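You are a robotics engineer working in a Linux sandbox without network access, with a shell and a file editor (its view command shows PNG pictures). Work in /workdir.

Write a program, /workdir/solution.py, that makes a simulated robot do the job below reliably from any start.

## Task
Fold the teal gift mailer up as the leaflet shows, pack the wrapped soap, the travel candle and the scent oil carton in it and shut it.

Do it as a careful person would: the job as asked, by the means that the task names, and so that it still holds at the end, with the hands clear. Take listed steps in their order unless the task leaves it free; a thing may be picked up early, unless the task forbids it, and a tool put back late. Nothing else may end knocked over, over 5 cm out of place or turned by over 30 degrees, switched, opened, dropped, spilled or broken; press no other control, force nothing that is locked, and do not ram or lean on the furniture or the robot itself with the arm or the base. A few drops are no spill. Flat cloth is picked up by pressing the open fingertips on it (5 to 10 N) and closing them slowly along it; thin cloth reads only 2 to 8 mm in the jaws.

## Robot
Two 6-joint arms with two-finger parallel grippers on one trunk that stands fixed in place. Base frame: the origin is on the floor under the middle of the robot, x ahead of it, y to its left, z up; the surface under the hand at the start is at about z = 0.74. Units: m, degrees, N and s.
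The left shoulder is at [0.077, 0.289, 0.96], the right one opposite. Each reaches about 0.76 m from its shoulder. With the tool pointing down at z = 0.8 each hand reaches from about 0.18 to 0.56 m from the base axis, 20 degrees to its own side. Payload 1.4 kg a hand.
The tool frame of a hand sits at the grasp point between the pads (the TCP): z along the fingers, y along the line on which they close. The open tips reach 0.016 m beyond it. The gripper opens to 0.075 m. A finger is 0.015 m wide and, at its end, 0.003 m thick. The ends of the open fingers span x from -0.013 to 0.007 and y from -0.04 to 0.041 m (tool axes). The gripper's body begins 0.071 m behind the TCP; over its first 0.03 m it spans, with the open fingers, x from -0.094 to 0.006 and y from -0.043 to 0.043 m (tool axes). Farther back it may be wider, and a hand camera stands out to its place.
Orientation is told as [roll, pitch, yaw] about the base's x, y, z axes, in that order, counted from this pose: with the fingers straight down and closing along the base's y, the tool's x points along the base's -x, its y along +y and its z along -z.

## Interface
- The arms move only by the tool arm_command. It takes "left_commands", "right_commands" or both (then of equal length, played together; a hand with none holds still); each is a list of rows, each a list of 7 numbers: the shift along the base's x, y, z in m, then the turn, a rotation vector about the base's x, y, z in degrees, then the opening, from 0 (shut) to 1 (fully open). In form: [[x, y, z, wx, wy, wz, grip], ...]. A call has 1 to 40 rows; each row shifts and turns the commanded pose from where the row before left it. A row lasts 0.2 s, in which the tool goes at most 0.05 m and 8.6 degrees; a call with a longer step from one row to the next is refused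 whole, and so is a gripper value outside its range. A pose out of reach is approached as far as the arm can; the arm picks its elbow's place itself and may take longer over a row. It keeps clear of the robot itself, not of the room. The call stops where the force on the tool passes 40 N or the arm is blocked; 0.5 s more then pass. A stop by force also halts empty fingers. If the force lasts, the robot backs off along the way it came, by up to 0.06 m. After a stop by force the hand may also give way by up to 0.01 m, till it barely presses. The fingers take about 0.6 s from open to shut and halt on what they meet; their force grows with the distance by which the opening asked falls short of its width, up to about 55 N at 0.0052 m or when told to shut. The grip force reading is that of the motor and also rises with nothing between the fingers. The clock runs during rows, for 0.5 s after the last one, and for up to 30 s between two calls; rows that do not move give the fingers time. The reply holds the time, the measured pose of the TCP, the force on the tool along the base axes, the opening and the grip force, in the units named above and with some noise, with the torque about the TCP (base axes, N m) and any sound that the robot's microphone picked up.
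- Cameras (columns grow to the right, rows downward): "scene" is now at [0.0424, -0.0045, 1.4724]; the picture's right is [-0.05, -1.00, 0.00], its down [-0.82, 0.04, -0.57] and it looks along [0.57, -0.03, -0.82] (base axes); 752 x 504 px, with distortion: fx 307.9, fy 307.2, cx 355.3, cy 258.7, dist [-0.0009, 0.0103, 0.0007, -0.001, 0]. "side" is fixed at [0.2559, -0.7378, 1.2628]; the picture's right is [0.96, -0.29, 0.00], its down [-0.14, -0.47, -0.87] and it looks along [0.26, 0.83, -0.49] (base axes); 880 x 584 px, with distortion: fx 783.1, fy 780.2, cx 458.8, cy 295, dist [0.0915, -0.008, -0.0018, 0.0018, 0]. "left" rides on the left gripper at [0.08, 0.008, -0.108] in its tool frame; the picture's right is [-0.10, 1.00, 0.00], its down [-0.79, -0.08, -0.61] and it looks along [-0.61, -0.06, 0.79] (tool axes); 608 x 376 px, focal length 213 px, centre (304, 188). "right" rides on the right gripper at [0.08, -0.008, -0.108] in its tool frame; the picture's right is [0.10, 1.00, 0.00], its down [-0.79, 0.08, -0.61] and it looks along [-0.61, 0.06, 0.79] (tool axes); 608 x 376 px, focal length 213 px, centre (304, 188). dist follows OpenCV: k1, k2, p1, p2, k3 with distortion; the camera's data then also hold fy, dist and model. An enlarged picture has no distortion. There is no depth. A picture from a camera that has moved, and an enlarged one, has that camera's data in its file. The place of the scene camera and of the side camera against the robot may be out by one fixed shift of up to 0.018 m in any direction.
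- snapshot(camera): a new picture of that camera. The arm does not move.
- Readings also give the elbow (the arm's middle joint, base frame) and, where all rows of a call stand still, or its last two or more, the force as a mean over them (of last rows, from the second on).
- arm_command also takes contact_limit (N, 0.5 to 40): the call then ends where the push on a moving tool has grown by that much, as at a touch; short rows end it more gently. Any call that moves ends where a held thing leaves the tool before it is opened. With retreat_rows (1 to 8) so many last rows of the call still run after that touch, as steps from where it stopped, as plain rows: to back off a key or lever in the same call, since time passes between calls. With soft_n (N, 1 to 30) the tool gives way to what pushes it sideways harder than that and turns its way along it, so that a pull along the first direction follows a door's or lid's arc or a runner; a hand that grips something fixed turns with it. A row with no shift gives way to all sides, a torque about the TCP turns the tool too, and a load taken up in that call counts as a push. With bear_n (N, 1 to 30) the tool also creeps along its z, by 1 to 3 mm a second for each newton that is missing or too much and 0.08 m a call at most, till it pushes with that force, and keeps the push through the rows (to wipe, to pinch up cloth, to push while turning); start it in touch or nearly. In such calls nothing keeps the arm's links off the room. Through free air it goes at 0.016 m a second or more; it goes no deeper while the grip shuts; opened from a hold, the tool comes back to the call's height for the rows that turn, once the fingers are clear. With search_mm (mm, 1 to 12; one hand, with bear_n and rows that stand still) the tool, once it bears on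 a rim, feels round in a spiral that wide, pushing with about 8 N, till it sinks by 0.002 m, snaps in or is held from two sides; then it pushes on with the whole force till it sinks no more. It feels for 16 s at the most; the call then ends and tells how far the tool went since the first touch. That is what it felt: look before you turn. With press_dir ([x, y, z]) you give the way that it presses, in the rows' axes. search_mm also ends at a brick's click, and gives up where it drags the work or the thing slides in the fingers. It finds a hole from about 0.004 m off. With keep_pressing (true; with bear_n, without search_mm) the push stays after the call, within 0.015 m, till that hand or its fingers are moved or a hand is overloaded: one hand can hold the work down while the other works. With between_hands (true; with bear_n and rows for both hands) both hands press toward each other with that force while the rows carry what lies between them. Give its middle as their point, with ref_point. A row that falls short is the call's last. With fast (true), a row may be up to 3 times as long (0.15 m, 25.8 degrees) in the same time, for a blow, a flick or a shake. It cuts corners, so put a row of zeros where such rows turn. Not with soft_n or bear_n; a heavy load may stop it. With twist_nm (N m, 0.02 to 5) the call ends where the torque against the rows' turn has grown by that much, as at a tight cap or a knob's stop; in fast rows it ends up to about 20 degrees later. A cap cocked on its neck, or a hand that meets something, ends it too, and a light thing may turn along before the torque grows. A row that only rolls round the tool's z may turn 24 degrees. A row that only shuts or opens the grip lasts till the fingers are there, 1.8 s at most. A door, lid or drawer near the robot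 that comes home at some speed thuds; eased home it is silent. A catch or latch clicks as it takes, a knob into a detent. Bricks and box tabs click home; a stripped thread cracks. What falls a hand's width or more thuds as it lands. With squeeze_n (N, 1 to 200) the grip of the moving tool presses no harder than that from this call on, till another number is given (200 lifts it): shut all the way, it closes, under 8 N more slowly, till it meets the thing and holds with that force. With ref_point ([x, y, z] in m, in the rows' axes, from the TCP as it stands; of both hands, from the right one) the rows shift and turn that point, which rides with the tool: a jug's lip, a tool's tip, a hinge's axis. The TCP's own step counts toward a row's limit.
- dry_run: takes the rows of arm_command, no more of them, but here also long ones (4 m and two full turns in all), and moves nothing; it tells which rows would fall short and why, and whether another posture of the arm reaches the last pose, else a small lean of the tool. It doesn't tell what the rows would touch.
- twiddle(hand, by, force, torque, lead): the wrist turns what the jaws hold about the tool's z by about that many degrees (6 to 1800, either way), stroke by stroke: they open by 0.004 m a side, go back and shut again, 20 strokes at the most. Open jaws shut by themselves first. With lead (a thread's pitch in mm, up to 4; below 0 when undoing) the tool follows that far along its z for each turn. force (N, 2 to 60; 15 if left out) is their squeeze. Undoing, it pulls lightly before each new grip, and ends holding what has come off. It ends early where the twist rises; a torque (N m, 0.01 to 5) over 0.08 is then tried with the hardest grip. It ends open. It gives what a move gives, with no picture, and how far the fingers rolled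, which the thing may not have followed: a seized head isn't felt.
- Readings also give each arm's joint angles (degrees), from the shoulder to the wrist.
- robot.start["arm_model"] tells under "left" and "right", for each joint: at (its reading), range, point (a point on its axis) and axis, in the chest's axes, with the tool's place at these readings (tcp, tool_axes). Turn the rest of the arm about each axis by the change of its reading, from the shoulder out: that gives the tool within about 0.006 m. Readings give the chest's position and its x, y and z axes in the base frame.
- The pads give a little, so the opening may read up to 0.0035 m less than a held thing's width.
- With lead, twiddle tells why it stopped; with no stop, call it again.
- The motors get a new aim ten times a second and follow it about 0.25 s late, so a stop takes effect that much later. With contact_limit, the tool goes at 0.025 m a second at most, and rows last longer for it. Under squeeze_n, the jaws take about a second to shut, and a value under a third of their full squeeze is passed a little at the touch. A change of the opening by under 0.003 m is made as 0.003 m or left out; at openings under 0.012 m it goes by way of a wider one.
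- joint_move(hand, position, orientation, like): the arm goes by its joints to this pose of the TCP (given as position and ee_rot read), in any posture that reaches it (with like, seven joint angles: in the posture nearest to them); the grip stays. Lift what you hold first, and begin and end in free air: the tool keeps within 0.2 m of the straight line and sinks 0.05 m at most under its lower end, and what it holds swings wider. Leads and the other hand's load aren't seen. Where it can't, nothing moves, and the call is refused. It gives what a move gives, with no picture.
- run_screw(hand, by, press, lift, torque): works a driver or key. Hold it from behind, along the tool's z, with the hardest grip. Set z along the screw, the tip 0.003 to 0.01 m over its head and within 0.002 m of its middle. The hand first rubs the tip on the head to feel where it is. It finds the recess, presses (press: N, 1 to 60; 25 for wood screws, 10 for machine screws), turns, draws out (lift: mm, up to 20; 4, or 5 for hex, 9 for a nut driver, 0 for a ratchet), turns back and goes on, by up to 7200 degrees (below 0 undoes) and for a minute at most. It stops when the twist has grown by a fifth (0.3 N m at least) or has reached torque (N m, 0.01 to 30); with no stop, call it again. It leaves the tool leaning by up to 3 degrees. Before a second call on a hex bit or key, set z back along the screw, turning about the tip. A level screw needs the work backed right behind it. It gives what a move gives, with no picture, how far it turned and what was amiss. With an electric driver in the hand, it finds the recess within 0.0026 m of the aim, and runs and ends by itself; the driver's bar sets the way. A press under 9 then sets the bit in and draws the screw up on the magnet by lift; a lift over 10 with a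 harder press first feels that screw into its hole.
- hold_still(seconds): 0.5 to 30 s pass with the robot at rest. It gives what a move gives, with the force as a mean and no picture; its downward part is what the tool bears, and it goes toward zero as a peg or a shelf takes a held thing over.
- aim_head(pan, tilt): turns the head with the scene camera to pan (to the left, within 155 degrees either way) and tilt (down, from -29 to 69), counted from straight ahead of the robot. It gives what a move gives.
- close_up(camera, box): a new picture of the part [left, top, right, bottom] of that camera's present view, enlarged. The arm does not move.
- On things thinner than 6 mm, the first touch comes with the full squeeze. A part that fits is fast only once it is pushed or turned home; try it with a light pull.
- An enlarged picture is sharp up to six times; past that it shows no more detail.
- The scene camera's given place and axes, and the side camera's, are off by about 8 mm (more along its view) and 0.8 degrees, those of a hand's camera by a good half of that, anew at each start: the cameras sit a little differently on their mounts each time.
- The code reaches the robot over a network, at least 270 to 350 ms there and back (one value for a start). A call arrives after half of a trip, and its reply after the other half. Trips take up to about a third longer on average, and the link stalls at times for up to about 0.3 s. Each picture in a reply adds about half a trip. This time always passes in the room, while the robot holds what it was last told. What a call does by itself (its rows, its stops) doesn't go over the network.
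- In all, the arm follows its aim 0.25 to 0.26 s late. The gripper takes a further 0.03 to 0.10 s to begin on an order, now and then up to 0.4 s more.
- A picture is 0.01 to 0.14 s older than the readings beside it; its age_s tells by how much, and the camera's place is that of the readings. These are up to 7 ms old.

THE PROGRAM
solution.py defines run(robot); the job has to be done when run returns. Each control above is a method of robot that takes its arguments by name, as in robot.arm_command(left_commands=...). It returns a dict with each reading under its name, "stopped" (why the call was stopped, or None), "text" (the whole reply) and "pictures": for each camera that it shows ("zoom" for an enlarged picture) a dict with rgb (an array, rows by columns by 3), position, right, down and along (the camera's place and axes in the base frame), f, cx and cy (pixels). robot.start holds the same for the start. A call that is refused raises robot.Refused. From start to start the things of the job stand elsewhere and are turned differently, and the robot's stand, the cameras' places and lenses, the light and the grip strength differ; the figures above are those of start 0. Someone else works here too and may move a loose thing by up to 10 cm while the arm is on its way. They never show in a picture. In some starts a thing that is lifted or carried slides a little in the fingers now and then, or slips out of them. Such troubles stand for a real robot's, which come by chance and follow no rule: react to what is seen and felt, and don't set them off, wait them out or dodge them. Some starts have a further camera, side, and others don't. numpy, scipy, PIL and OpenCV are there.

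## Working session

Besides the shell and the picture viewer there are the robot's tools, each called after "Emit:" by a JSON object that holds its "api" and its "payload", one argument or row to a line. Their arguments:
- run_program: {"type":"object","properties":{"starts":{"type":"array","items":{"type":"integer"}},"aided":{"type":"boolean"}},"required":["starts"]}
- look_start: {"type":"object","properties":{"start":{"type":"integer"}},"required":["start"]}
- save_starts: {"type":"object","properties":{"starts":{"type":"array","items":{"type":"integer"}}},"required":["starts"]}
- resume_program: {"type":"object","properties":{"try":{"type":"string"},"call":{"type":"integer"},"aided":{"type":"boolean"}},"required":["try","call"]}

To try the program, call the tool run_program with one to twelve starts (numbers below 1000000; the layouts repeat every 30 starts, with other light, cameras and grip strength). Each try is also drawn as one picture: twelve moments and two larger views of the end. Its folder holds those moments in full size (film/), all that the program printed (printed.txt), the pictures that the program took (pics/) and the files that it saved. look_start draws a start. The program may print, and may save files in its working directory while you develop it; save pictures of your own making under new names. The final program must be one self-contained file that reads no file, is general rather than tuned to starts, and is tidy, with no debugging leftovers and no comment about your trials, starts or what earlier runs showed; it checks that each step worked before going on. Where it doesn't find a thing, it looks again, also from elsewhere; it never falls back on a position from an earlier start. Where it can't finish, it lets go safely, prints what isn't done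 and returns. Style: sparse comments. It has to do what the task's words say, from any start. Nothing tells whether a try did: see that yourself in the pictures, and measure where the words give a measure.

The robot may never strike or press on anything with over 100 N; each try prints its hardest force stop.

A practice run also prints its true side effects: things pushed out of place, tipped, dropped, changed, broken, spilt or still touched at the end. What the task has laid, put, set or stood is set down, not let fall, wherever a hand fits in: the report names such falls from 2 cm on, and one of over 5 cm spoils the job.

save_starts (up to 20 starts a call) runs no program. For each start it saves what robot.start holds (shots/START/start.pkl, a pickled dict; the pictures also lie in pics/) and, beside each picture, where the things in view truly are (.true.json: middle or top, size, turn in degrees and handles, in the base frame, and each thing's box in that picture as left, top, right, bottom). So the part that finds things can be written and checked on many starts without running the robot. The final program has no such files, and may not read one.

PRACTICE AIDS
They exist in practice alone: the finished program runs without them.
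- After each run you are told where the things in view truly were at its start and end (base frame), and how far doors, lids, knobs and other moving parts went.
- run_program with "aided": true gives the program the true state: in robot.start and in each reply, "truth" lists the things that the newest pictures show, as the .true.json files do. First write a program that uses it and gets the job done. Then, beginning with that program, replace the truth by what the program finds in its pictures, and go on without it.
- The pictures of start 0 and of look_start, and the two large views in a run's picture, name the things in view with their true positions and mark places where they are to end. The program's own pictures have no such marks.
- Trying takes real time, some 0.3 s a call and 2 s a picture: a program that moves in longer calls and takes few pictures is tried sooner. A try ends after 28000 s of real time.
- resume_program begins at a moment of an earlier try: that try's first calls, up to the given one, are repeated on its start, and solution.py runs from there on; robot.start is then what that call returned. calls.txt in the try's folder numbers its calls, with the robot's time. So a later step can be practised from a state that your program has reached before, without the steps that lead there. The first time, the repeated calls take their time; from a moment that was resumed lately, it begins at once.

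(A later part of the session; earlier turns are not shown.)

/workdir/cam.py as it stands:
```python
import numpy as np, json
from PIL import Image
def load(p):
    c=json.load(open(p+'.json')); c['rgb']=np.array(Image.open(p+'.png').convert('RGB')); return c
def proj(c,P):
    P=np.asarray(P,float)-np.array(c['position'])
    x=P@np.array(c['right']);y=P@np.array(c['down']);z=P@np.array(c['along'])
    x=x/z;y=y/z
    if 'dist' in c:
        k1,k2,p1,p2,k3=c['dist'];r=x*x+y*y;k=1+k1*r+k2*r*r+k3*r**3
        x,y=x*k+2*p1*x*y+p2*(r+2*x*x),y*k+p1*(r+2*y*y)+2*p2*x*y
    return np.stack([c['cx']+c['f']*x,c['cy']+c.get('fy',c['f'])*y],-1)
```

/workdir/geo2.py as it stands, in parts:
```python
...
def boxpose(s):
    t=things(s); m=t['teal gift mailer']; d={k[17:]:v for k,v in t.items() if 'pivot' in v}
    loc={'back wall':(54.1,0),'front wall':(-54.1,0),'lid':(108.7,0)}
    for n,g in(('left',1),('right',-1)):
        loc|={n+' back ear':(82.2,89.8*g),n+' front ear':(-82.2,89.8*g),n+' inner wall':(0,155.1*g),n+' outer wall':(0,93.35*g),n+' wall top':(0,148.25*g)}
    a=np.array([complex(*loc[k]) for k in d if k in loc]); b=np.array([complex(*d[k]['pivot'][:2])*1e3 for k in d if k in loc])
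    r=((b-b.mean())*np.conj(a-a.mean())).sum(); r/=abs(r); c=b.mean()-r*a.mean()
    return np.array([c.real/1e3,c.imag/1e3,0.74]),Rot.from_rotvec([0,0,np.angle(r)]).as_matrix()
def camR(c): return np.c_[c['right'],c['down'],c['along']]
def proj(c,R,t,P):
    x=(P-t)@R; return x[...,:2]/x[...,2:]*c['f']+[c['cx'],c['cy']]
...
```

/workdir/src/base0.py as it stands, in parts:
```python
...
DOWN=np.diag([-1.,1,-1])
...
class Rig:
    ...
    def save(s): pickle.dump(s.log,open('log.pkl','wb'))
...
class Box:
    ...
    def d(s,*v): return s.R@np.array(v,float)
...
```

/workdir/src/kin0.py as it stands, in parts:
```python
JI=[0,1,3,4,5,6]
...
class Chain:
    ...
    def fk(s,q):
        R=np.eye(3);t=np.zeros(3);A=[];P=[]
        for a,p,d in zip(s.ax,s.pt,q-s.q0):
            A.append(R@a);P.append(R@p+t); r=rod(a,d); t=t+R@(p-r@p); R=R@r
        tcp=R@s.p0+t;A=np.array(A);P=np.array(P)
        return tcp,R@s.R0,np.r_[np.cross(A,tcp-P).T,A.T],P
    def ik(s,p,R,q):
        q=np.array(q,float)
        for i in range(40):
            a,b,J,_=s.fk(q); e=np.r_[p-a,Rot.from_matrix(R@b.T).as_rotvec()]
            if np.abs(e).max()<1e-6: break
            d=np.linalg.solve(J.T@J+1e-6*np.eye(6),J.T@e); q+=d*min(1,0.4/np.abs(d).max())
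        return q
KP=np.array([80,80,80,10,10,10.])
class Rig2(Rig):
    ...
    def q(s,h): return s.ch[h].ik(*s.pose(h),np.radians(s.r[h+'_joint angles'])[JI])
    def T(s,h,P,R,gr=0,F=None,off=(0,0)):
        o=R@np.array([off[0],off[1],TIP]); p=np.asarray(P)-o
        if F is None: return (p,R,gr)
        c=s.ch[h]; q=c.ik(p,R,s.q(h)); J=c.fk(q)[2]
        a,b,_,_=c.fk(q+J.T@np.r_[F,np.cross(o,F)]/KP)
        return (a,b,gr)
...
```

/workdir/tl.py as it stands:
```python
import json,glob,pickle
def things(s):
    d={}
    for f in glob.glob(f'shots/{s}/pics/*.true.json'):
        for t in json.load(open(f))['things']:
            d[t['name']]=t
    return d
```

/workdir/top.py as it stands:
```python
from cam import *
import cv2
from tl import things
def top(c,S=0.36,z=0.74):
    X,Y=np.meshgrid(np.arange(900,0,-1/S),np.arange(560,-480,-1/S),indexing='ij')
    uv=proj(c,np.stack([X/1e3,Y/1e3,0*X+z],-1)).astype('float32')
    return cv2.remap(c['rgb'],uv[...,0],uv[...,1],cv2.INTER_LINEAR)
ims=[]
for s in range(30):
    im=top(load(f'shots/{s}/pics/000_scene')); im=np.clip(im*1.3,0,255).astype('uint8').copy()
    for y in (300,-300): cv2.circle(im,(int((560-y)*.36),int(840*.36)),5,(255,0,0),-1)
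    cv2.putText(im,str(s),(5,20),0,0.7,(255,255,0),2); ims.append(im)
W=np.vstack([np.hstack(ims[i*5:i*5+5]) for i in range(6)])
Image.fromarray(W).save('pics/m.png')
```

View /workdir/pics/m.png

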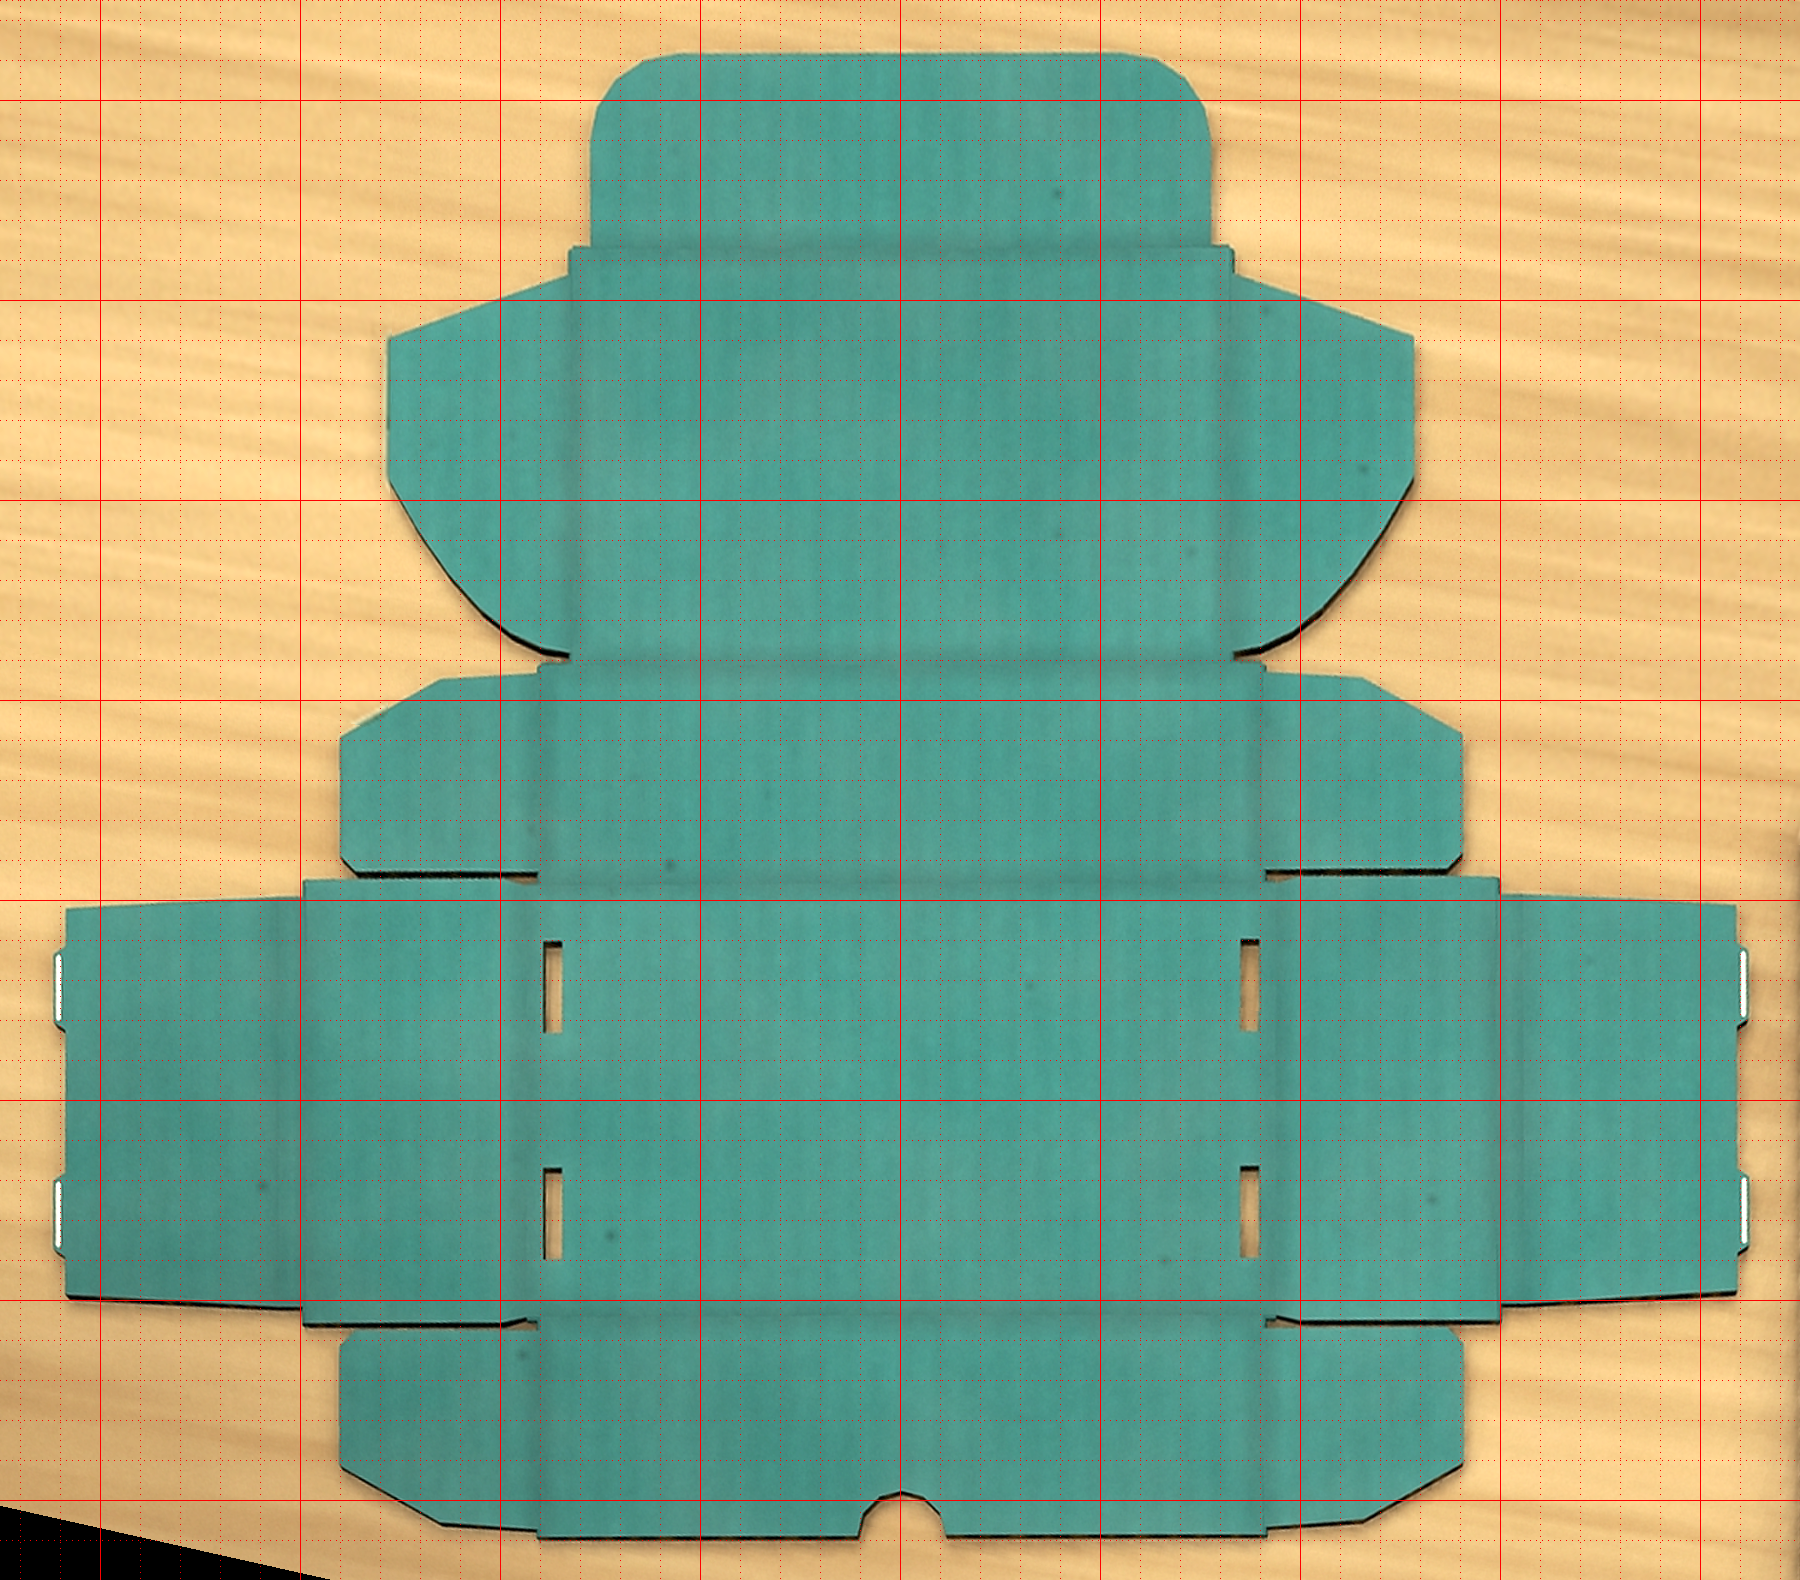

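```bash
cd /workdir
cat > geo3.py <<'E'
from geo2 import *
HALF=[(-98,0),(-99.5,5.5),(-103.3,9.4),(-108.7,10.8),(-108.7,91.1),(-107,91.1),(-105.3,115),(-91.2,140.2),(-61,140.2),(-57.3,136.3),None,(-55.3,137),(-55.3,149.5),(-51,149.5),(-48.4,208.8),(-38.5,208.8),None,(-17.5,208.8),(17.5,208.8),None,(38.5,208.8),(48.4,208.8),(51,149.5),(55.3,149.5),(55.3,137),None,(57.3,136.3),(61,140.2),(91.2,140.2),(105.3,115),(107,91.1),None,(112.5,90),(116,97),(121.5,104.5),(130,112.5),(141.5,120),(155.3,128.3),(190.6,128.3),(206.3,83),(213.5,83),(213.5,77.6),(239,77.6),(248,75.8),(255.3,71),(260,63.7),(261.8,55),(261.8,0)]
def samples(step=5):
    P=[];N=[]
    for a,b in zip(HALF[:-1],HALF[1:]):
        if a is None or b is None: continue
        a=np.array(a,float);b=np.array(b,float);L=np.linalg.norm(b-a);n=int(round(L/step))
        if L<6: continue
        for i in range(n):
            p=a+(b-a)*(i+.5)/n; t=(b-a)/L; nn=np.array([-t[1],t[0]])
            for g in(1,-1): P.append(p*[1,g]);N.append(nn*[1,g])
    return np.array(P),np.array(N)
SP,SN=samples()
def fitcam(c,C,RB,hand=True,dbg=None,R=None,t=None):
    R=camR(c) if R is None else R;t=np.array(c['position']) if t is None else t
    f=c['rgb'].astype('float32'); T=(f[...,1]+f[...,2])/2-f[...,0]; br=f.max(-1)
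    H,W=T.shape
    black=cv2.dilate(cv2.morphologyEx((br<62).astype('uint8'),cv2.MORPH_OPEN,np.ones((5,5))),np.ones((9,9)))
    Tb=cv2.GaussianBlur(T,(0,0),0.8)
    N=np.c_[SN,0*SN[:,0]]@RB.T; D=np.cross([0,0,1],N)
    R0,t0=R.copy(),t.copy()
    for it,rng in enumerate([30,30,22,16,12,8,6,4,3,3,3]):
        P=C+np.c_[SP,0*SP[:,0]]/1e3@RB.T; see=((t-P)*N).sum(1)>0; P[:,2]+=np.where(see,1.3e-3,2.5e-3)
        x=(P-t)@R; u=proj(c,R,t,P); d=proj(c,R,t,P+1e-4*D)-u; d/=np.linalg.norm(d,axis=1)[:,None]; n=np.c_[d[:,1],-d[:,0]]
        n*=np.sign(((proj(c,R,t,P+1e-4*N)-u)*n).sum(1))[:,None]
        ok=(x[:,2]>0.03)&(u[:,0]>3)&(u[:,0]<W-4)&(u[:,1]>3)&(u[:,1]<H-4)
        s=np.arange(-rng-1,rng+1.01,0.5); q=u[:,None]+s[None,:,None]*n[:,None]
        v=map_coordinates(Tb,[q[...,1],q[...,0]],order=1,mode='nearest'); bk=map_coordinates(black,[q[...,1],q[...,0]],order=0,mode='constant',cval=1)
        g=(v[:,:-4]-v[:,4:])*(1-bk[:,2:-2])*(v[:,:-4]>5); i=np.argmax(g*np.exp(-.3*(s[2:-2]/rng)**2),1); k=np.arange(len(i)); ok&=(g[k,i]>15)&(i>0)&(i<g.shape[1]-1)
        i=np.clip(i,1,g.shape[1]-2); a,b,e=g[k,i-1],g[k,i],g[k,i+1]; r=s[2:-2][i]+0.5*np.clip(0.5*(a-e)/np.minimum(a-2*b+e,-1e-6),-1,1)
        gr=(np.c_[n,-(n*x[:,:2]/x[:,2:]).sum(1)]*c['f']/x[:,2:])@R.T
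        J=np.c_[-np.cross(P-t,gr),-gr][ok]; r=r[ok]; dx=np.zeros(6)
        pr=np.r_[[1/.06]*3,[1/.015]*3]*max(0.5,rng/3); cur=np.r_[Rot.from_matrix(R@R0.T).as_rotvec(),t-t0]
        for _ in range(5):
            w=1/(1+((r-J@dx)/(rng/5))**2); A=J.T@(J*w[:,None])+np.diag(pr**2); dx=np.linalg.solve(A,J.T@(w*r)-pr**2*cur)
        R=Rot.from_rotvec(dx[:3]).as_matrix()@R;t=t+dx[3:]
    res=r-J@dx
    if dbg:
        im=c['rgb'].copy()
        for p,o in zip(u,ok):
            if abs(p).max()<2000: cv2.circle(im,tuple(np.round(p).astype(int).tolist()),1,(255,0,0) if o else (255,255,0),-1)
        dbg.append(im)
    return R,t,A,ok.sum(),1.48*np.median(abs(res))
if __name__=='__main__':
    res={}
    for s in (0,18,1):
        out,st=pickle.load(open(f'runs/017_start{s}/cal.pkl','rb')); C,RB=boxpose(s); dbg=[0]; res[s]=[]
        for k,rd,c in out:
            R,t,A,n,sg=fitcam(c,C,RB,dbg=dbg); res[s].append((k,rd,{a:b for a,b in c.items() if a!='rgb'},R,t,A,n,sg))
            if s==0 or k=='scene': print(s,k,n,round(sg,2),np.degrees(Rot.from_matrix(R@camR(c).T).as_rotvec()),(t-c['position'])*1e3,(np.sqrt(np.diag(np.linalg.inv(A)))*sg*np.r_[[57]*3,[1e3]*3]))
        if s==0: Image.fromarray(np.vstack([np.hstack(dbg[5+3*i:8+3*i]) for i in range(3)])).save('pics/m.png')
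    pickle.dump(res,open('camfit.pkl','wb'))
E
python3 geo3.py
```

```text
0 scene 286 0.21 [-0.2   0.2  -0.97] [ -3.29  -4.9  -13.09] [0.02 0.01 0.01 0.16 0.33 0.17]
0 scene 85 0.32 [-0.15  0.29 -0.87] [ -1.83  -6.29 -12.52] [0.07 0.07 0.02 0.78 0.87 0.94]
0 scene 76 0.28 [ 0.02  0.27 -1.07] [ -3.89  -6.86 -10.24] [0.08 0.09 0.02 0.87 1.13 1.12]
0 scene 127 0.32 [-0.34  0.17 -1.04] [ -4.41  -2.37 -12.17] [0.04 0.03 0.02 0.31 0.67 0.44]
0 left 141 0.35 [ 1.65  3.92 -0.27] [11.26 14.39 -6.82] [0.05 0.05 0.05 0.11 0.37 0.22]
0 left 155 0.36 [ 1.05  3.8  -0.85] [ 9.48 13.06 -6.73] [0.06 0.04 0.04 0.13 0.4  0.2 ]
0 left 186 0.33 [ 1.23  3.3  -0.31] [16.53  4.91 -4.73] [0.02 0.03 0.02 0.06 0.12 0.14]
0 left 182 0.21 [-0.14  3.33 -0.47] [15.91  0.22 -4.63] [0.03 0.02 0.02 0.11 0.07 0.17]
0 left 130 0.34 [ 0.76  3.69 -0.54] [12.78  9.75 -5.81] [0.05 0.06 0.02 0.13 0.21 0.31]
0 left 170 0.35 [ 2.05  3.14 -0.63] [21.1   4.26 -1.46] [0.05 0.04 0.03 0.23 0.27 0.12]
0 left 160 0.34 [ 0.85  3.84 -0.6 ] [11.3  11.02 -6.77] [0.05 0.05 0.04 0.13 0.34 0.28]
0 left 257 0.36 [ 1.78  3.67 -0.41] [12.03 14.91 -1.92] [0.03 0.03 0.03 0.09 0.23 0.2 ]
0 left 173 0.35 [ 0.54  3.78 -0.87] [10.26 10.51 -5.34] [0.04 0.05 0.02 0.22 0.24 0.2 ]
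0 left 187 0.33 [ 0.5   3.45 -0.49] [17.68  2.67 -3.56] [0.02 0.03 0.02 0.12 0.1  0.1 ]
0 left 227 0.23 [ 0.47  3.22 -0.41] [15.97  1.82 -4.58] [0.02 0.02 0.02 0.08 0.16 0.14]
0 left 157 0.32 [ 2.74  3.43 -0.43] [12.25 17.26 -0.33] [0.06 0.03 0.06 0.14 0.59 0.16]
0 left 169 0.35 [ 2.06  3.66 -0.82] [ 9.24 14.88 -3.72] [0.03 0.03 0.02 0.11 0.23 0.13]
0 left 199 0.3 [ 1.15  3.4  -0.59] [17.45  4.89 -2.27] [0.03 0.03 0.02 0.11 0.14 0.14]
0 left 238 0.34 [-0.08  3.24 -0.44] [16.8  -0.66 -3.1 ] [0.02 0.02 0.02 0.08 0.08 0.13]
0 left 159 0.35 [ 1.69  2.97 -0.72] [20.08  4.62 -2.59] [0.04 0.03 0.03 0.2  0.25 0.09]
0 left 190 0.29 [ 0.83  3.54 -0.61] [15.49  8.35 -3.41] [0.03 0.03 0.02 0.13 0.19 0.17]
0 left 173 0.34 [ 1.93  3.51 -0.49] [12.9  13.1  -5.99] [0.03 0.04 0.02 0.12 0.2  0.12]
0 left 200 0.36 [ 0.84  3.48 -0.72] [17.14 -3.02 -5.57] [0.03 0.03 0.02 0.17 0.13 0.11]
0 left 216 0.32 [ 1.22  3.36 -0.07] [16.46  4.8  -6.  ] [0.02 0.02 0.02 0.06 0.07 0.14]
0 left 189 0.34 [ 1.49  3.33 -0.62] [20.15  4.41 -1.52] [0.03 0.04 0.02 0.16 0.16 0.17]
0 left 155 0.27 [ 0.99  3.51 -0.42] [15.54  4.78 -7.55] [0.05 0.04 0.04 0.11 0.31 0.24]
0 right 190 0.2 [ 1.42  1.17 -0.01] [-1.19 -9.39  1.02] [0.02 0.02 0.01 0.07 0.05 0.1 ]
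0 right 142 0.2 [0.81 1.26 0.77] [ -2.06 -11.01   0.12] [0.03 0.02 0.04 0.22 0.18 0.21]
0 right 167 0.23 [ 1.04  1.5  -1.11] [ 2.49 -8.35 -3.48] [0.03 0.03 0.02 0.13 0.12 0.11]
0 right 184 0.16 [1.56 1.46 0.32] [-4.98 -5.05  2.68] [0.01 0.02 0.01 0.07 0.08 0.11]
0 right 226 0.21 [1.03 1.32 0.29] [ 0.16 -9.21 -1.41] [0.01 0.01 0.01 0.05 0.04 0.06]
0 right 191 0.18 [ 0.96  1.69 -0.37] [ 1.08 -9.16 -0.32] [0.02 0.02 0.02 0.08 0.16 0.1 ]
0 right 217 0.22 [0.97 1.21 0.35] [ 0.9  -8.72 -2.82] [0.01 0.01 0.02 0.09 0.07 0.06]
0 right 207 0.17 [1.22 1.18 0.12] [ 0.04 -8.76 -0.5 ] [0.01 0.01 0.01 0.04 0.04 0.06]
0 right 216 0.15 [1.07 1.01 0.84] [-0.43 -8.87 -1.71] [0.01 0.01 0.01 0.08 0.06 0.06]
0 right 206 0.17 [ 1.14  1.82 -0.98] [-0.01 -4.57  3.06] [0.02 0.01 0.01 0.05 0.15 0.06]
0 right 240 0.23 [1.08 1.4  0.36] [-3.65 -6.54  0.74] [0.02 0.02 0.02 0.11 0.1  0.1 ]
0 right 249 0.15 [0.75 1.16 0.91] [-3.39 -9.05  0.21] [0.01 0.01 0.01 0.05 0.09 0.07]
0 right 128 0.21 [1.55 1.31 0.28] [ -1.99 -10.47   2.44] [0.04 0.04 0.02 0.1  0.12 0.25]
0 right 188 0.23 [0.63 1.4  0.65] [  1.29 -10.89  -3.04] [0.02 0.01 0.04 0.21 0.17 0.08]
0 right 239 0.22 [0.79 1.16 0.6 ] [ 1.4  -8.34 -1.96] [0.01 0.01 0.02 0.09 0.07 0.05]
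0 right 169 0.12 [0.46 1.28 0.51] [ 1.68 -7.95 -1.65] [0.02 0.01 0.02 0.09 0.18 0.1 ]
0 right 221 0.18 [ 1.07  1.97 -0.84] [-1.17 -4.09  1.67] [0.02 0.01 0.02 0.04 0.14 0.06]
0 right 156 0.26 [ 1.43  1.24 -0.33] [ -0.76 -10.31   1.  ] [0.03 0.03 0.02 0.11 0.09 0.2 ]
0 right 148 0.16 [0.87 1.39 0.82] [-3.76 -9.44  0.74] [0.03 0.02 0.04 0.15 0.29 0.15]
0 right 232 0.25 [ 1.12  1.47 -0.35] [ 0.27 -8.9  -0.36] [0.02 0.02 0.01 0.07 0.07 0.11]
0 right 219 0.28 [1.06 1.24 0.64] [-2.21 -9.37  0.88] [0.02 0.02 0.02 0.07 0.09 0.13]
0 right 241 0.23 [ 1.07  1.3  -0.84] [ 1.69 -7.89 -2.27] [0.02 0.02 0.01 0.09 0.08 0.1 ]
18 scene 286 0.21 [ 0.28 -0.   -0.3 ] [  9.13  -6.97 -12.13] [0.02 0.01 0.01 0.14 0.33 0.18]
18 scene 85 0.18 [ 0.06  0.07 -0.21] [ 9.85 -5.14 -9.49] [0.03 0.04 0.01 0.36 0.48 0.62]
18 scene 86 0.31 [ 0.45 -0.03 -0.4 ] [  7.96  -7.91 -10.52] [0.07 0.07 0.02 0.64 1.03 1.01]
18 scene 129 0.34 [ 0.2   0.01 -0.34] [  8.78  -5.43 -11.27] [0.04 0.03 0.03 0.31 0.72 0.44]
1 scene 286 0.22 [ 0.59  0.47 -0.98] [ 7.53 -4.77 -8.16] [0.02 0.01 0.01 0.13 0.34 0.19]
1 scene 88 0.37 [ 0.55  0.42 -0.92] [ 6.9  -5.04 -7.95] [0.07 0.07 0.03 0.66 0.98 1.18]
1 scene 84 0.23 [ 0.71  0.48 -1.06] [ 7.12 -5.33 -6.84] [0.05 0.05 0.02 0.44 0.67 0.77]
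1 scene 136 0.36 [ 0.51  0.56 -1.04] [ 8.02 -3.16 -6.37] [0.04 0.02 0.03 0.28 0.71 0.38]
```

```bash
cd /workdir; cat > arm1.py <<'E'
exec(open('src/base0.py').read()); exec(open('src/kin0.py').read())
from scipy.optimize import least_squares
np.set_printoptions(suppress=True,precision=2,linewidth=200)
res=pickle.load(open('camfit.pkl','rb'))
def camR(c): return np.c_[c['right'],c['down'],c['along']]
def load(s,h):
    st=pickle.load(open(f'shots/{s}/start.pkl','rb')); ch=Chain(st,h); L=[]
    for k,rd,c,R,t,A,n,sg in res[s]:
        if k!=h: continue
        p=np.array(rd[h+'_position']); Rt=Rot.from_euler('xyz',rd[h+'_ee_rot'],degrees=True).as_matrix()@DOWN
        q=np.radians(rd[h+'_joint angles'])[JI]
        L.append(dict(p=p,Rt=Rt,q=q,X=(Rt.T@camR(c),Rt.T@(c['position']-p)),Rc=camR(c),tc=c['position'],R=R,t=t,A=A,cmd=rd['cmd'],sg=sg))
    return ch,L
if __name__=='__main__':
  for s in (0,18,1):
    for h in ('left','right'):
        ch,L=load(s,h); XR=Rot.from_matrix([l['X'][0] for l in L]).mean().as_matrix(); Xt=np.mean([l['X'][1] for l in L],0)
        if s==0: print(Xt*1e3,np.std([l['X'][1] for l in L],0)*1e3,XR.round(4).tolist())
        def f(x,out=False):
            r=[];T=[]
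            for l in L:
                p0,R0,_,_=ch.fk(l['q']); p,R,_,_=ch.fk(l['q']+x[:6])
                R1=R@R0.T@l['Rc']@Rot.from_rotvec(x[6:9]).as_matrix(); t1=p+R@R0.T@(l['tc']-p0)+R@x[9:12]
                e=np.r_[Rot.from_matrix(l['R']@R1.T).as_rotvec(),l['t']-t1]
                tipv=l['Rt']@(np.array([0,0,.016])-Xt); et=e[3:]+np.cross(e[:3],tipv)
                r.append(np.r_[e[:3]/.003,et/.001])
            if out: return np.array(r)
            return np.r_[np.ravel(r),x[:6]/.05,x[6:9]/.01,x[9:12]/.005]
        x=least_squares(f,np.zeros(12),loss='soft_l1').x; r=f(x,True)
        print(s,h,'dq',np.degrees(x[:6]),'mount',np.degrees(x[6:9]),x[9:]*1e3,'rms rot',np.degrees(r[:,:3].std(0)*.003),'tip',r[:,3:].std(0),'max',abs(r[:,3:]).max())
E
python3 arm1.py
```

```text
[  79.94    7.53 -107.76] [0.25 0.17 0.14] [[-0.098, -0.7868, -0.6094], [0.9952, -0.0772, -0.0604], [0.0005, -0.6124, 0.7906]]
0 left dq [-0.37  1.92 -3.61  5.67  0.1  -1.2 ] mount [-0.05  0.3   0.1 ] [-8.67  9.93 12.06] rms rot [0.21 0.14 0.12] tip [2.69 1.73 2.12] max 6.656761846662677
[  80.46   -7.85 -107.3 ] [0.29 0.44 0.23] [[0.0973, -0.7869, -0.6093], [0.9953, 0.0773, 0.0591], [0.0006, -0.6122, 0.7907]]
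0 right dq [-0.85 -0.12  0.71 -0.5  -2.    0.09] mount [ 0.33 -0.01  0.04] [ 3.1  -2.33 -3.57] rms rot [0.11 0.08 0.18] tip [0.73 0.76 0.8 ] max 1.7576121055204457
18 left dq [-0.22 -0.18  0.56 -0.93 -0.51 -1.28] mount [-0.57  0.3   0.14] [-4.86  3.95  1.33] rms rot [0.12 0.08 0.14] tip [0.6  0.76 0.72] max 1.9321052549734943
18 right dq [ 0.27 -0.64  1.3  -2.05  0.33 -0.12] mount [-0.98  0.24  0.25] [ 6.94 -2.36 -2.11] rms rot [0.12 0.09 0.14] tip [0.87 1.19 1.  ] max 2.096261163857884
1 left dq [ 1.1  -1.05  1.96 -3.24  2.01 -2.53] mount [-0.09 -0.02  0.18] [-6.26 -2.99  4.32] rms rot [0.15 0.22 0.16] tip [1.87 1.5  1.63] max 5.330032076512258
1 right dq [ 0.49 -1.83  3.04 -3.55  1.19  1.71] mount [-0.14  0.32  0.15] [-0.69  6.26  1.3 ] rms rot [0.14 0.06 0.22] tip [1.15 1.12 1.78] max 3.730525118066982
```

```bash
cd /workdir; cat > arm2.py <<'E'
exec(open('arm1.py').read().split("if __name__")[0])
def grav(ch,q):
    p,R,J,P=ch.fk(q); A=J[3:].T
    # point masses: upper arm, forearm, wrist, gripper
    ms=[((P[1]+P[2])/2,1,1.5),((P[2]+P[3])/2,2,1.0),(P[4],3,.5),(p+R@[-.03,0,-.12],5,.8)]
    tau=np.zeros(6)
    for c,j,m in ms:
        for i in range(j+1): tau[i]+=A[i]@np.cross(c-P[i],[0,0,-9.81*m])
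    return tau
for s in (0,18,1):
    for h in ('left','right'):
        ch,L=load(s,h); Xt=np.mean([l['X'][1] for l in L],0)
        for l in L: l['g']=grav(ch,l['q']); l['fr']=KP*(ch.ik(*l['cmd'],l['q'])-l['q'])/[.5,.5,.5,.07,.07,.07]
        for use in ('b','bg','bs','bf','bgs','bgsf','bgsfk'):
            def f(x,out=False):
                r=[]
                for l in L:
                    p0,R0,_,_=ch.fk(l['q']); p,R,_,_=ch.fk(l['q']+x[:6]+x[15:21]*l['g']+x[21:27]*np.tanh(l['g']/.1)+x[27:33]*np.clip(l['fr'],-1,1)+x[33:39]*(l['q']-L[0]['q']))
                    R1=R@R0.T@l['Rc']@Rot.from_rotvec(x[6:9]).as_matrix(); t1=p+R@R0.T@(l['tc']-p0)+R@x[9:12]+x[12:15]
                    e=np.r_[Rot.from_matrix(l['R']@R1.T).as_rotvec(),l['t']-t1]
                    tipv=l['Rt']@(np.array([0,0,.016])-Xt); et=e[3:]+np.cross(e[:3],tipv)
                    r.append(np.r_[e[:3]/.003,et/.001])
                if out: return np.array(r)
                return np.r_[np.ravel(r),x[:6]/.05,x[6:9]/.01,x[9:12]/.005,x[12:15]/.02,x[15:21]/(.01 if 'g' in use else 1e-7),x[21:27]/(.01 if 's' in use else 1e-7),x[27:33]/(.01 if 'f' in use else 1e-7),x[33:39]/(.02 if 'k' in use else 1e-7)]
            x=least_squares(f,np.zeros(39),max_nfev=6,method='lm').x if 0 else None
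            x=np.zeros(39)
            for _ in range(2):
                r0=f(x); J=np.array([(f(x+1e-6*e)-r0)/1e-6 for e in np.eye(39)]).T; x-=np.linalg.lstsq(J,r0,rcond=1e-12)[0]
            r=f(x,True)
            print(s,h,use,'rms rot',np.degrees(r[:,:3].std(0)*.003),'tip',r[:,3:].std(0),'max %.1f'%abs(r[:,3:]).max())
            if use in('b','bgsfk'): print('    dq',np.degrees(x[:6]),'mount',np.degrees(x[6:9]),x[9:12]*1e3,'base',x[12:15]*1e3,*(['\n    ',np.degrees(x[15:21]),np.degrees(x[21:27]),np.degrees(x[27:33]),x[33:]*100] if len(use)>1 else []))
E
time python3 arm2.py
```

```text
0 left b rms rot [0.14 0.08 0.14] tip [0.51 0.67 0.54] max 1.3
    dq [ 0.12  0.04  0.03  4.    0.08 -0.89] mount [-0.23  0.49  0.1 ] [-7.4   7.77  5.42] base [16.3   1.28 -3.41]
0 left bg rms rot [0.11 0.05 0.13] tip [0.34 0.65 0.52] max 1.2
0 left bs rms rot [0.1  0.08 0.12] tip [0.54 0.66 0.53] max 1.3
0 left bf rms rot [0.12 0.07 0.11] tip [0.46 0.67 0.51] max 1.4
0 left bgs rms rot [0.1  0.05 0.12] tip [0.35 0.63 0.51] max 1.2
0 left bgsf rms rot [0.11 0.06 0.1 ] tip [0.33 0.61 0.48] max 1.2
0 left bgsfk rms rot [0.11 0.05 0.09] tip [0.25 0.6  0.46] max 1.3
    dq [ 0.13 -0.07 -0.62  3.97 -0.01 -0.96] mount [-0.13  0.45  0.09] [-7.2   7.73  5.04] base [15.83  0.97 -4.87] 
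     [-0.    0.01  0.09  0.05  0.09 -0.01] [ 0.   -0.   -0.02  0.36  0.25 -0.15] [-0.11 -0.02 -0.01 -0.04  0.02 -0.07] [-0.72  0.32  0.   -0.31  0.39 -0.14]
0 right b rms rot [0.1  0.07 0.17] tip [0.72 0.69 0.52] max 1.3
    dq [-0.7   0.49  0.21 -0.68 -1.97  0.25] mount [ 0.34 -0.03  0.  ] [ 3.12 -1.85 -2.7 ] base [-0.49 -3.09  2.74]
0 right bg rms rot [0.09 0.05 0.17] tip [0.72 0.64 0.52] max 1.3
0 right bs rms rot [0.09 0.07 0.17] tip [0.72 0.69 0.53] max 1.3
0 right bf rms rot [0.09 0.08 0.15] tip [0.66 0.66 0.45] max 1.2
0 right bgs rms rot [0.08 0.05 0.17] tip [0.71 0.64 0.52] max 1.2
0 right bgsf rms rot [0.09 0.06 0.14] tip [0.66 0.61 0.46] max 1.2
0 right bgsfk rms rot [0.08 0.06 0.13] tip [0.67 0.58 0.39] max 1.3
    dq [-0.7  -0.65  0.25 -0.48 -2.07  0.23] mount [0.41 0.01 0.04] [ 3.04 -1.99 -3.29] base [-0.81 -2.19  0.78] 
     [-0.    0.1  -0.06  0.13  0.04  0.  ] [ 0.   -0.03  0.01 -0.03  0.11  0.1 ] [-0.07 -0.05 -0.24 -0.09 -0.13 -0.11] [-0.41 -1.17 -0.44 -0.18  0.27  0.06]
18 left b rms rot [0.12 0.09 0.13] tip [0.51 0.76 0.48] max 1.6
    dq [-0.15  0.22  0.05 -0.87 -0.5  -1.21] mount [-0.54  0.31  0.14] [-5.07  3.78  2.47] base [-2.19  1.48  1.39]
18 left bg rms rot [0.1  0.04 0.13] tip [0.36 0.72 0.45] max 1.5
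18 left bs rms rot [0.09 0.08 0.12] tip [0.54 0.74 0.48] max 1.6
18 left bf rms rot [0.11 0.09 0.11] tip [0.44 0.67 0.48] max 1.8
18 left bgs rms rot [0.09 0.04 0.12] tip [0.37 0.69 0.45] max 1.5
18 left bgsf rms rot [0.09 0.04 0.1 ] tip [0.32 0.61 0.42] max 1.7
18 left bgsfk rms rot [0.1  0.04 0.09] tip [0.29 0.61 0.41] max 1.7
    dq [-0.19 -0.16 -0.21 -0.76 -0.56 -1.21] mount [-0.5   0.27  0.12] [-4.93  3.72  2.19] base [-1.41  1.27 -0.4 ] 
     [-0.    0.01  0.07  0.21  0.04  0.01] [-0.   -0.01 -0.01  0.03  0.2   0.06] [-0.13 -0.03 -0.01 -0.01 -0.   -0.06] [-0.61  0.47  0.02 -0.08  0.27 -0.08]
18 right b rms rot [0.1  0.07 0.14] tip [0.63 0.79 0.43] max 1.6
    dq [-0.07  0.37  0.26 -2.05  0.28 -0.35] mount [-0.88  0.32  0.31] [ 6.27 -2.63 -0.99] base [-5.8  -0.33  3.92]
18 right bg rms rot [0.08 0.04 0.13] tip [0.64 0.74 0.43] max 1.6
18 right bs rms rot [0.08 0.07 0.13] tip [0.63 0.79 0.43] max 1.6
18 right bf rms rot [0.09 0.06 0.11] tip [0.5  0.64 0.42] max 1.3
18 right bgs rms rot [0.07 0.04 0.13] tip [0.63 0.74 0.42] max 1.6
18 right bgsf rms rot [0.07 0.04 0.1 ] tip [0.47 0.62 0.43] max 1.3
18 right bgsfk rms rot [0.06 0.04 0.1 ] tip [0.48 0.59 0.41] max 1.4
    dq [-0.03 -0.49  0.39 -1.69  0.18 -0.31] mount [-0.85  0.32  0.32] [ 6.59 -2.71 -1.21] base [-5.21  0.13  1.75] 
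     [-0.    0.05 -0.02  0.08 -0.01  0.01] [ 0.   -0.02  0.02 -0.06  0.19  0.14] [-0.19 -0.02 -0.01  0.03 -0.03 -0.06] [-0.21 -0.39 -0.36 -0.31  0.24  0.08]
1 left b rms rot [0.13 0.09 0.15] tip [0.61 1.03 0.47] max 2.6
    dq [ 0.41  0.55 -0.22 -2.67  1.89 -3.09] mount [ 0.01 -0.16  0.08] [-6.52 -1.9   6.61] base [-10.64  -3.03   4.09]
1 left bg rms rot [0.09 0.05 0.15] tip [0.49 1.   0.45] max 2.5
1 left bs rms rot [0.09 0.07 0.14] tip [0.66 1.   0.48] max 2.5
1 left bf rms rot [0.12 0.09 0.13] tip [0.61 0.83 0.46] max 2.4
1 left bgs rms rot [0.08 0.05 0.14] tip [0.5  0.95 0.46] max 2.3
1 left bgsf rms rot [0.08 0.05 0.11] tip [0.48 0.72 0.44] max 2.1
1 left bgsfk rms rot [0.08 0.04 0.08] tip [0.35 0.77 0.4 ] max 2.4
    dq [ 0.42  0.34 -0.38 -2.41  1.86 -3.12] mount [ 0.02 -0.2   0.06] [-6.23 -2.08  6.33] base [-9.57 -3.21  2.38] 
     [-0.   -0.01  0.07  0.22 -0.03 -0.  ] [ 0.    0.01 -0.02 -0.13  0.12  0.07] [-0.17 -0.03  0.01  0.01 -0.03  0.  ] [-0.96  0.61 -0.1  -0.2  -0.33 -0.19]
1 right b rms rot [0.14 0.07 0.21] tip [0.53 0.85 0.66] max 1.8
    dq [ 0.25  0.46  0.85 -3.69  1.14  1.6 ] mount [-0.05  0.4   0.18] [-1.38  6.    3.16] base [-9.14 -3.3   8.49]
1 right bg rms rot [0.13 0.06 0.2 ] tip [0.49 0.77 0.68] max 1.7
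1 right bs rms rot [0.13 0.07 0.19] tip [0.52 0.85 0.68] max 1.8
1 right bf rms rot [0.13 0.07 0.2 ] tip [0.48 0.74 0.66] max 1.7
1 right bgs rms rot [0.13 0.05 0.19] tip [0.5  0.78 0.7 ] max 1.7
1 right bgsf rms rot [0.13 0.06 0.18] tip [0.45 0.66 0.7 ] max 1.6
1 right bgsfk rms rot [0.13 0.05 0.14] tip [0.6  0.49 0.64] max 1.5
    dq [ 0.23  0.81  0.62 -3.07  0.95  1.51] mount [0.03 0.42 0.2 ] [-1.28  6.05  1.37] base [-9.64 -1.89  4.9 ] 
     [ 0.   -0.06 -0.02  0.04  0.13  0.01] [-0.    0.03  0.02 -0.13  0.15  0.07] [-0.12 -0.   -0.02  0.01 -0.12 -0.02] [-0.87  0.53 -0.61 -0.42  0.9  -0.09]
real	0m28.931s
user	0m28.811s
sys	0m0.056s
```

```bash
cd /workdir; cat > tips1.py <<'E'
import pickle,numpy as np,cv2
from PIL import Image
rows=[]
for s in (0,18,1):
    out,st=pickle.load(open(f'runs/017_start{s}/cal.pkl','rb')); row=[]
    for h in('left','right'):
        ims=[]
        for g in(0.075,0):
            L=[c['rgb'] for k,rd,c in out if k==h and abs(rd[h+'_finger_gap']-g)<.005]
            ims.append(np.max(L,0) if 0 else np.mean(L,0))
        im=np.minimum(*ims)[130:200,220:390]
        im=cv2.resize(np.clip(im*1.5,0,255).astype('uint8'),None,fx=5,fy=5,interpolation=cv2.INTER_CUBIC); im[::50]=(255,0,0); im[:,::50]=(255,0,0)
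        row.append(im)
    rows.append(np.hstack(row))
Image.fromarray(np.vstack(rows)).save('pics/m.png')
E
python3 tips1.py
```

```text
(no output)
```

View /workdir/pics/m.png

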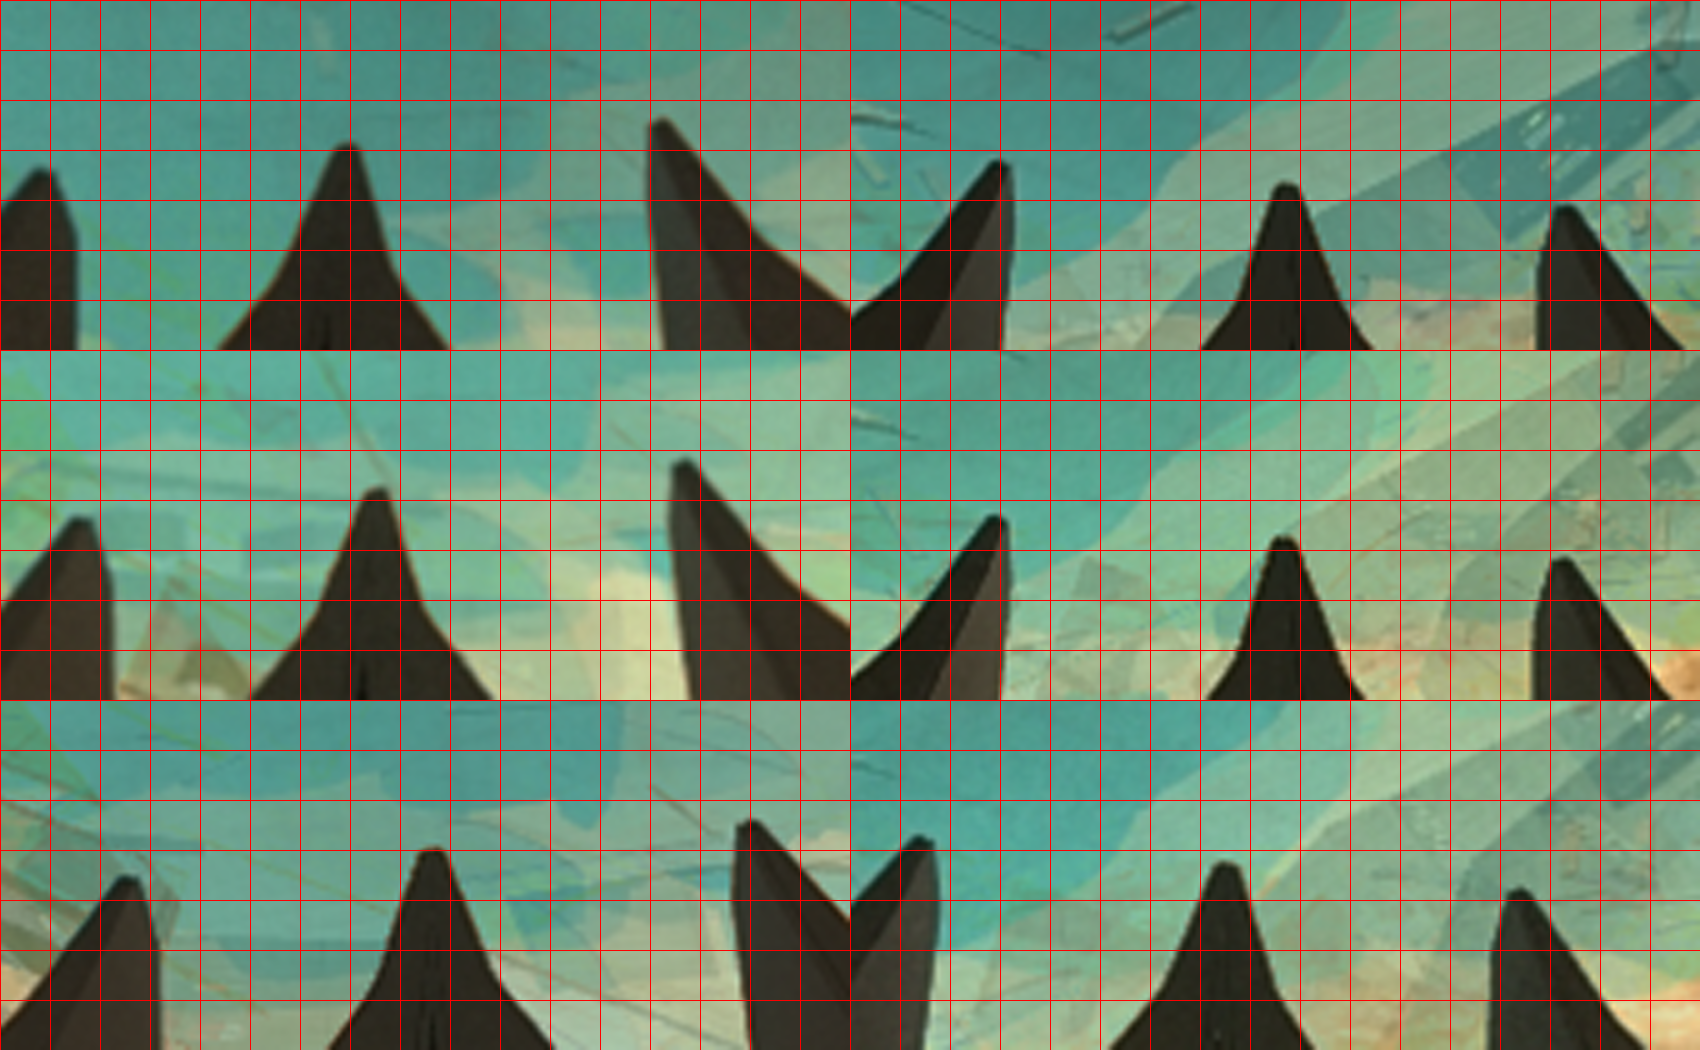

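```bash
cd /workdir
python3 top.py; python3 - <<'E'
from tl import things
import numpy as np
for s in range(30):
    t=things(s); m=t['teal gift mailer']; b=t.get('gift goods board')
    a=np.radians(b['yaw']); u=np.array([np.cos(a),np.sin(a)]); v=np.array([-u[1],u[0]]); c=np.array(b['centre'][:2])
    K=np.array([c+i*u*b['size'][0]/2+j*v*b['size'][1]/2 for i in(-1,1) for j in(-1,1)]); K=K[np.argsort(-K[:,1])]
    print(s,m['centre'][:2],m['yaw']+90,'board',b['centre'][:2],b['yaw'],K[:2].round(2).tolist(),[k for k in t if 'mailer' not in k and k not in('wrapped soap','travel candle','scent oil carton','gift goods board')])
E
```

```text
0 [0.413, 0.13] 9.0 board [0.385, -0.167] 98.0 [[0.51, -0.08], [0.24, -0.12]] []Traceback (most recent call last):
  File "<stdin>", line 5, in <module>
TypeError: 'NoneType' object is not subscriptable
```

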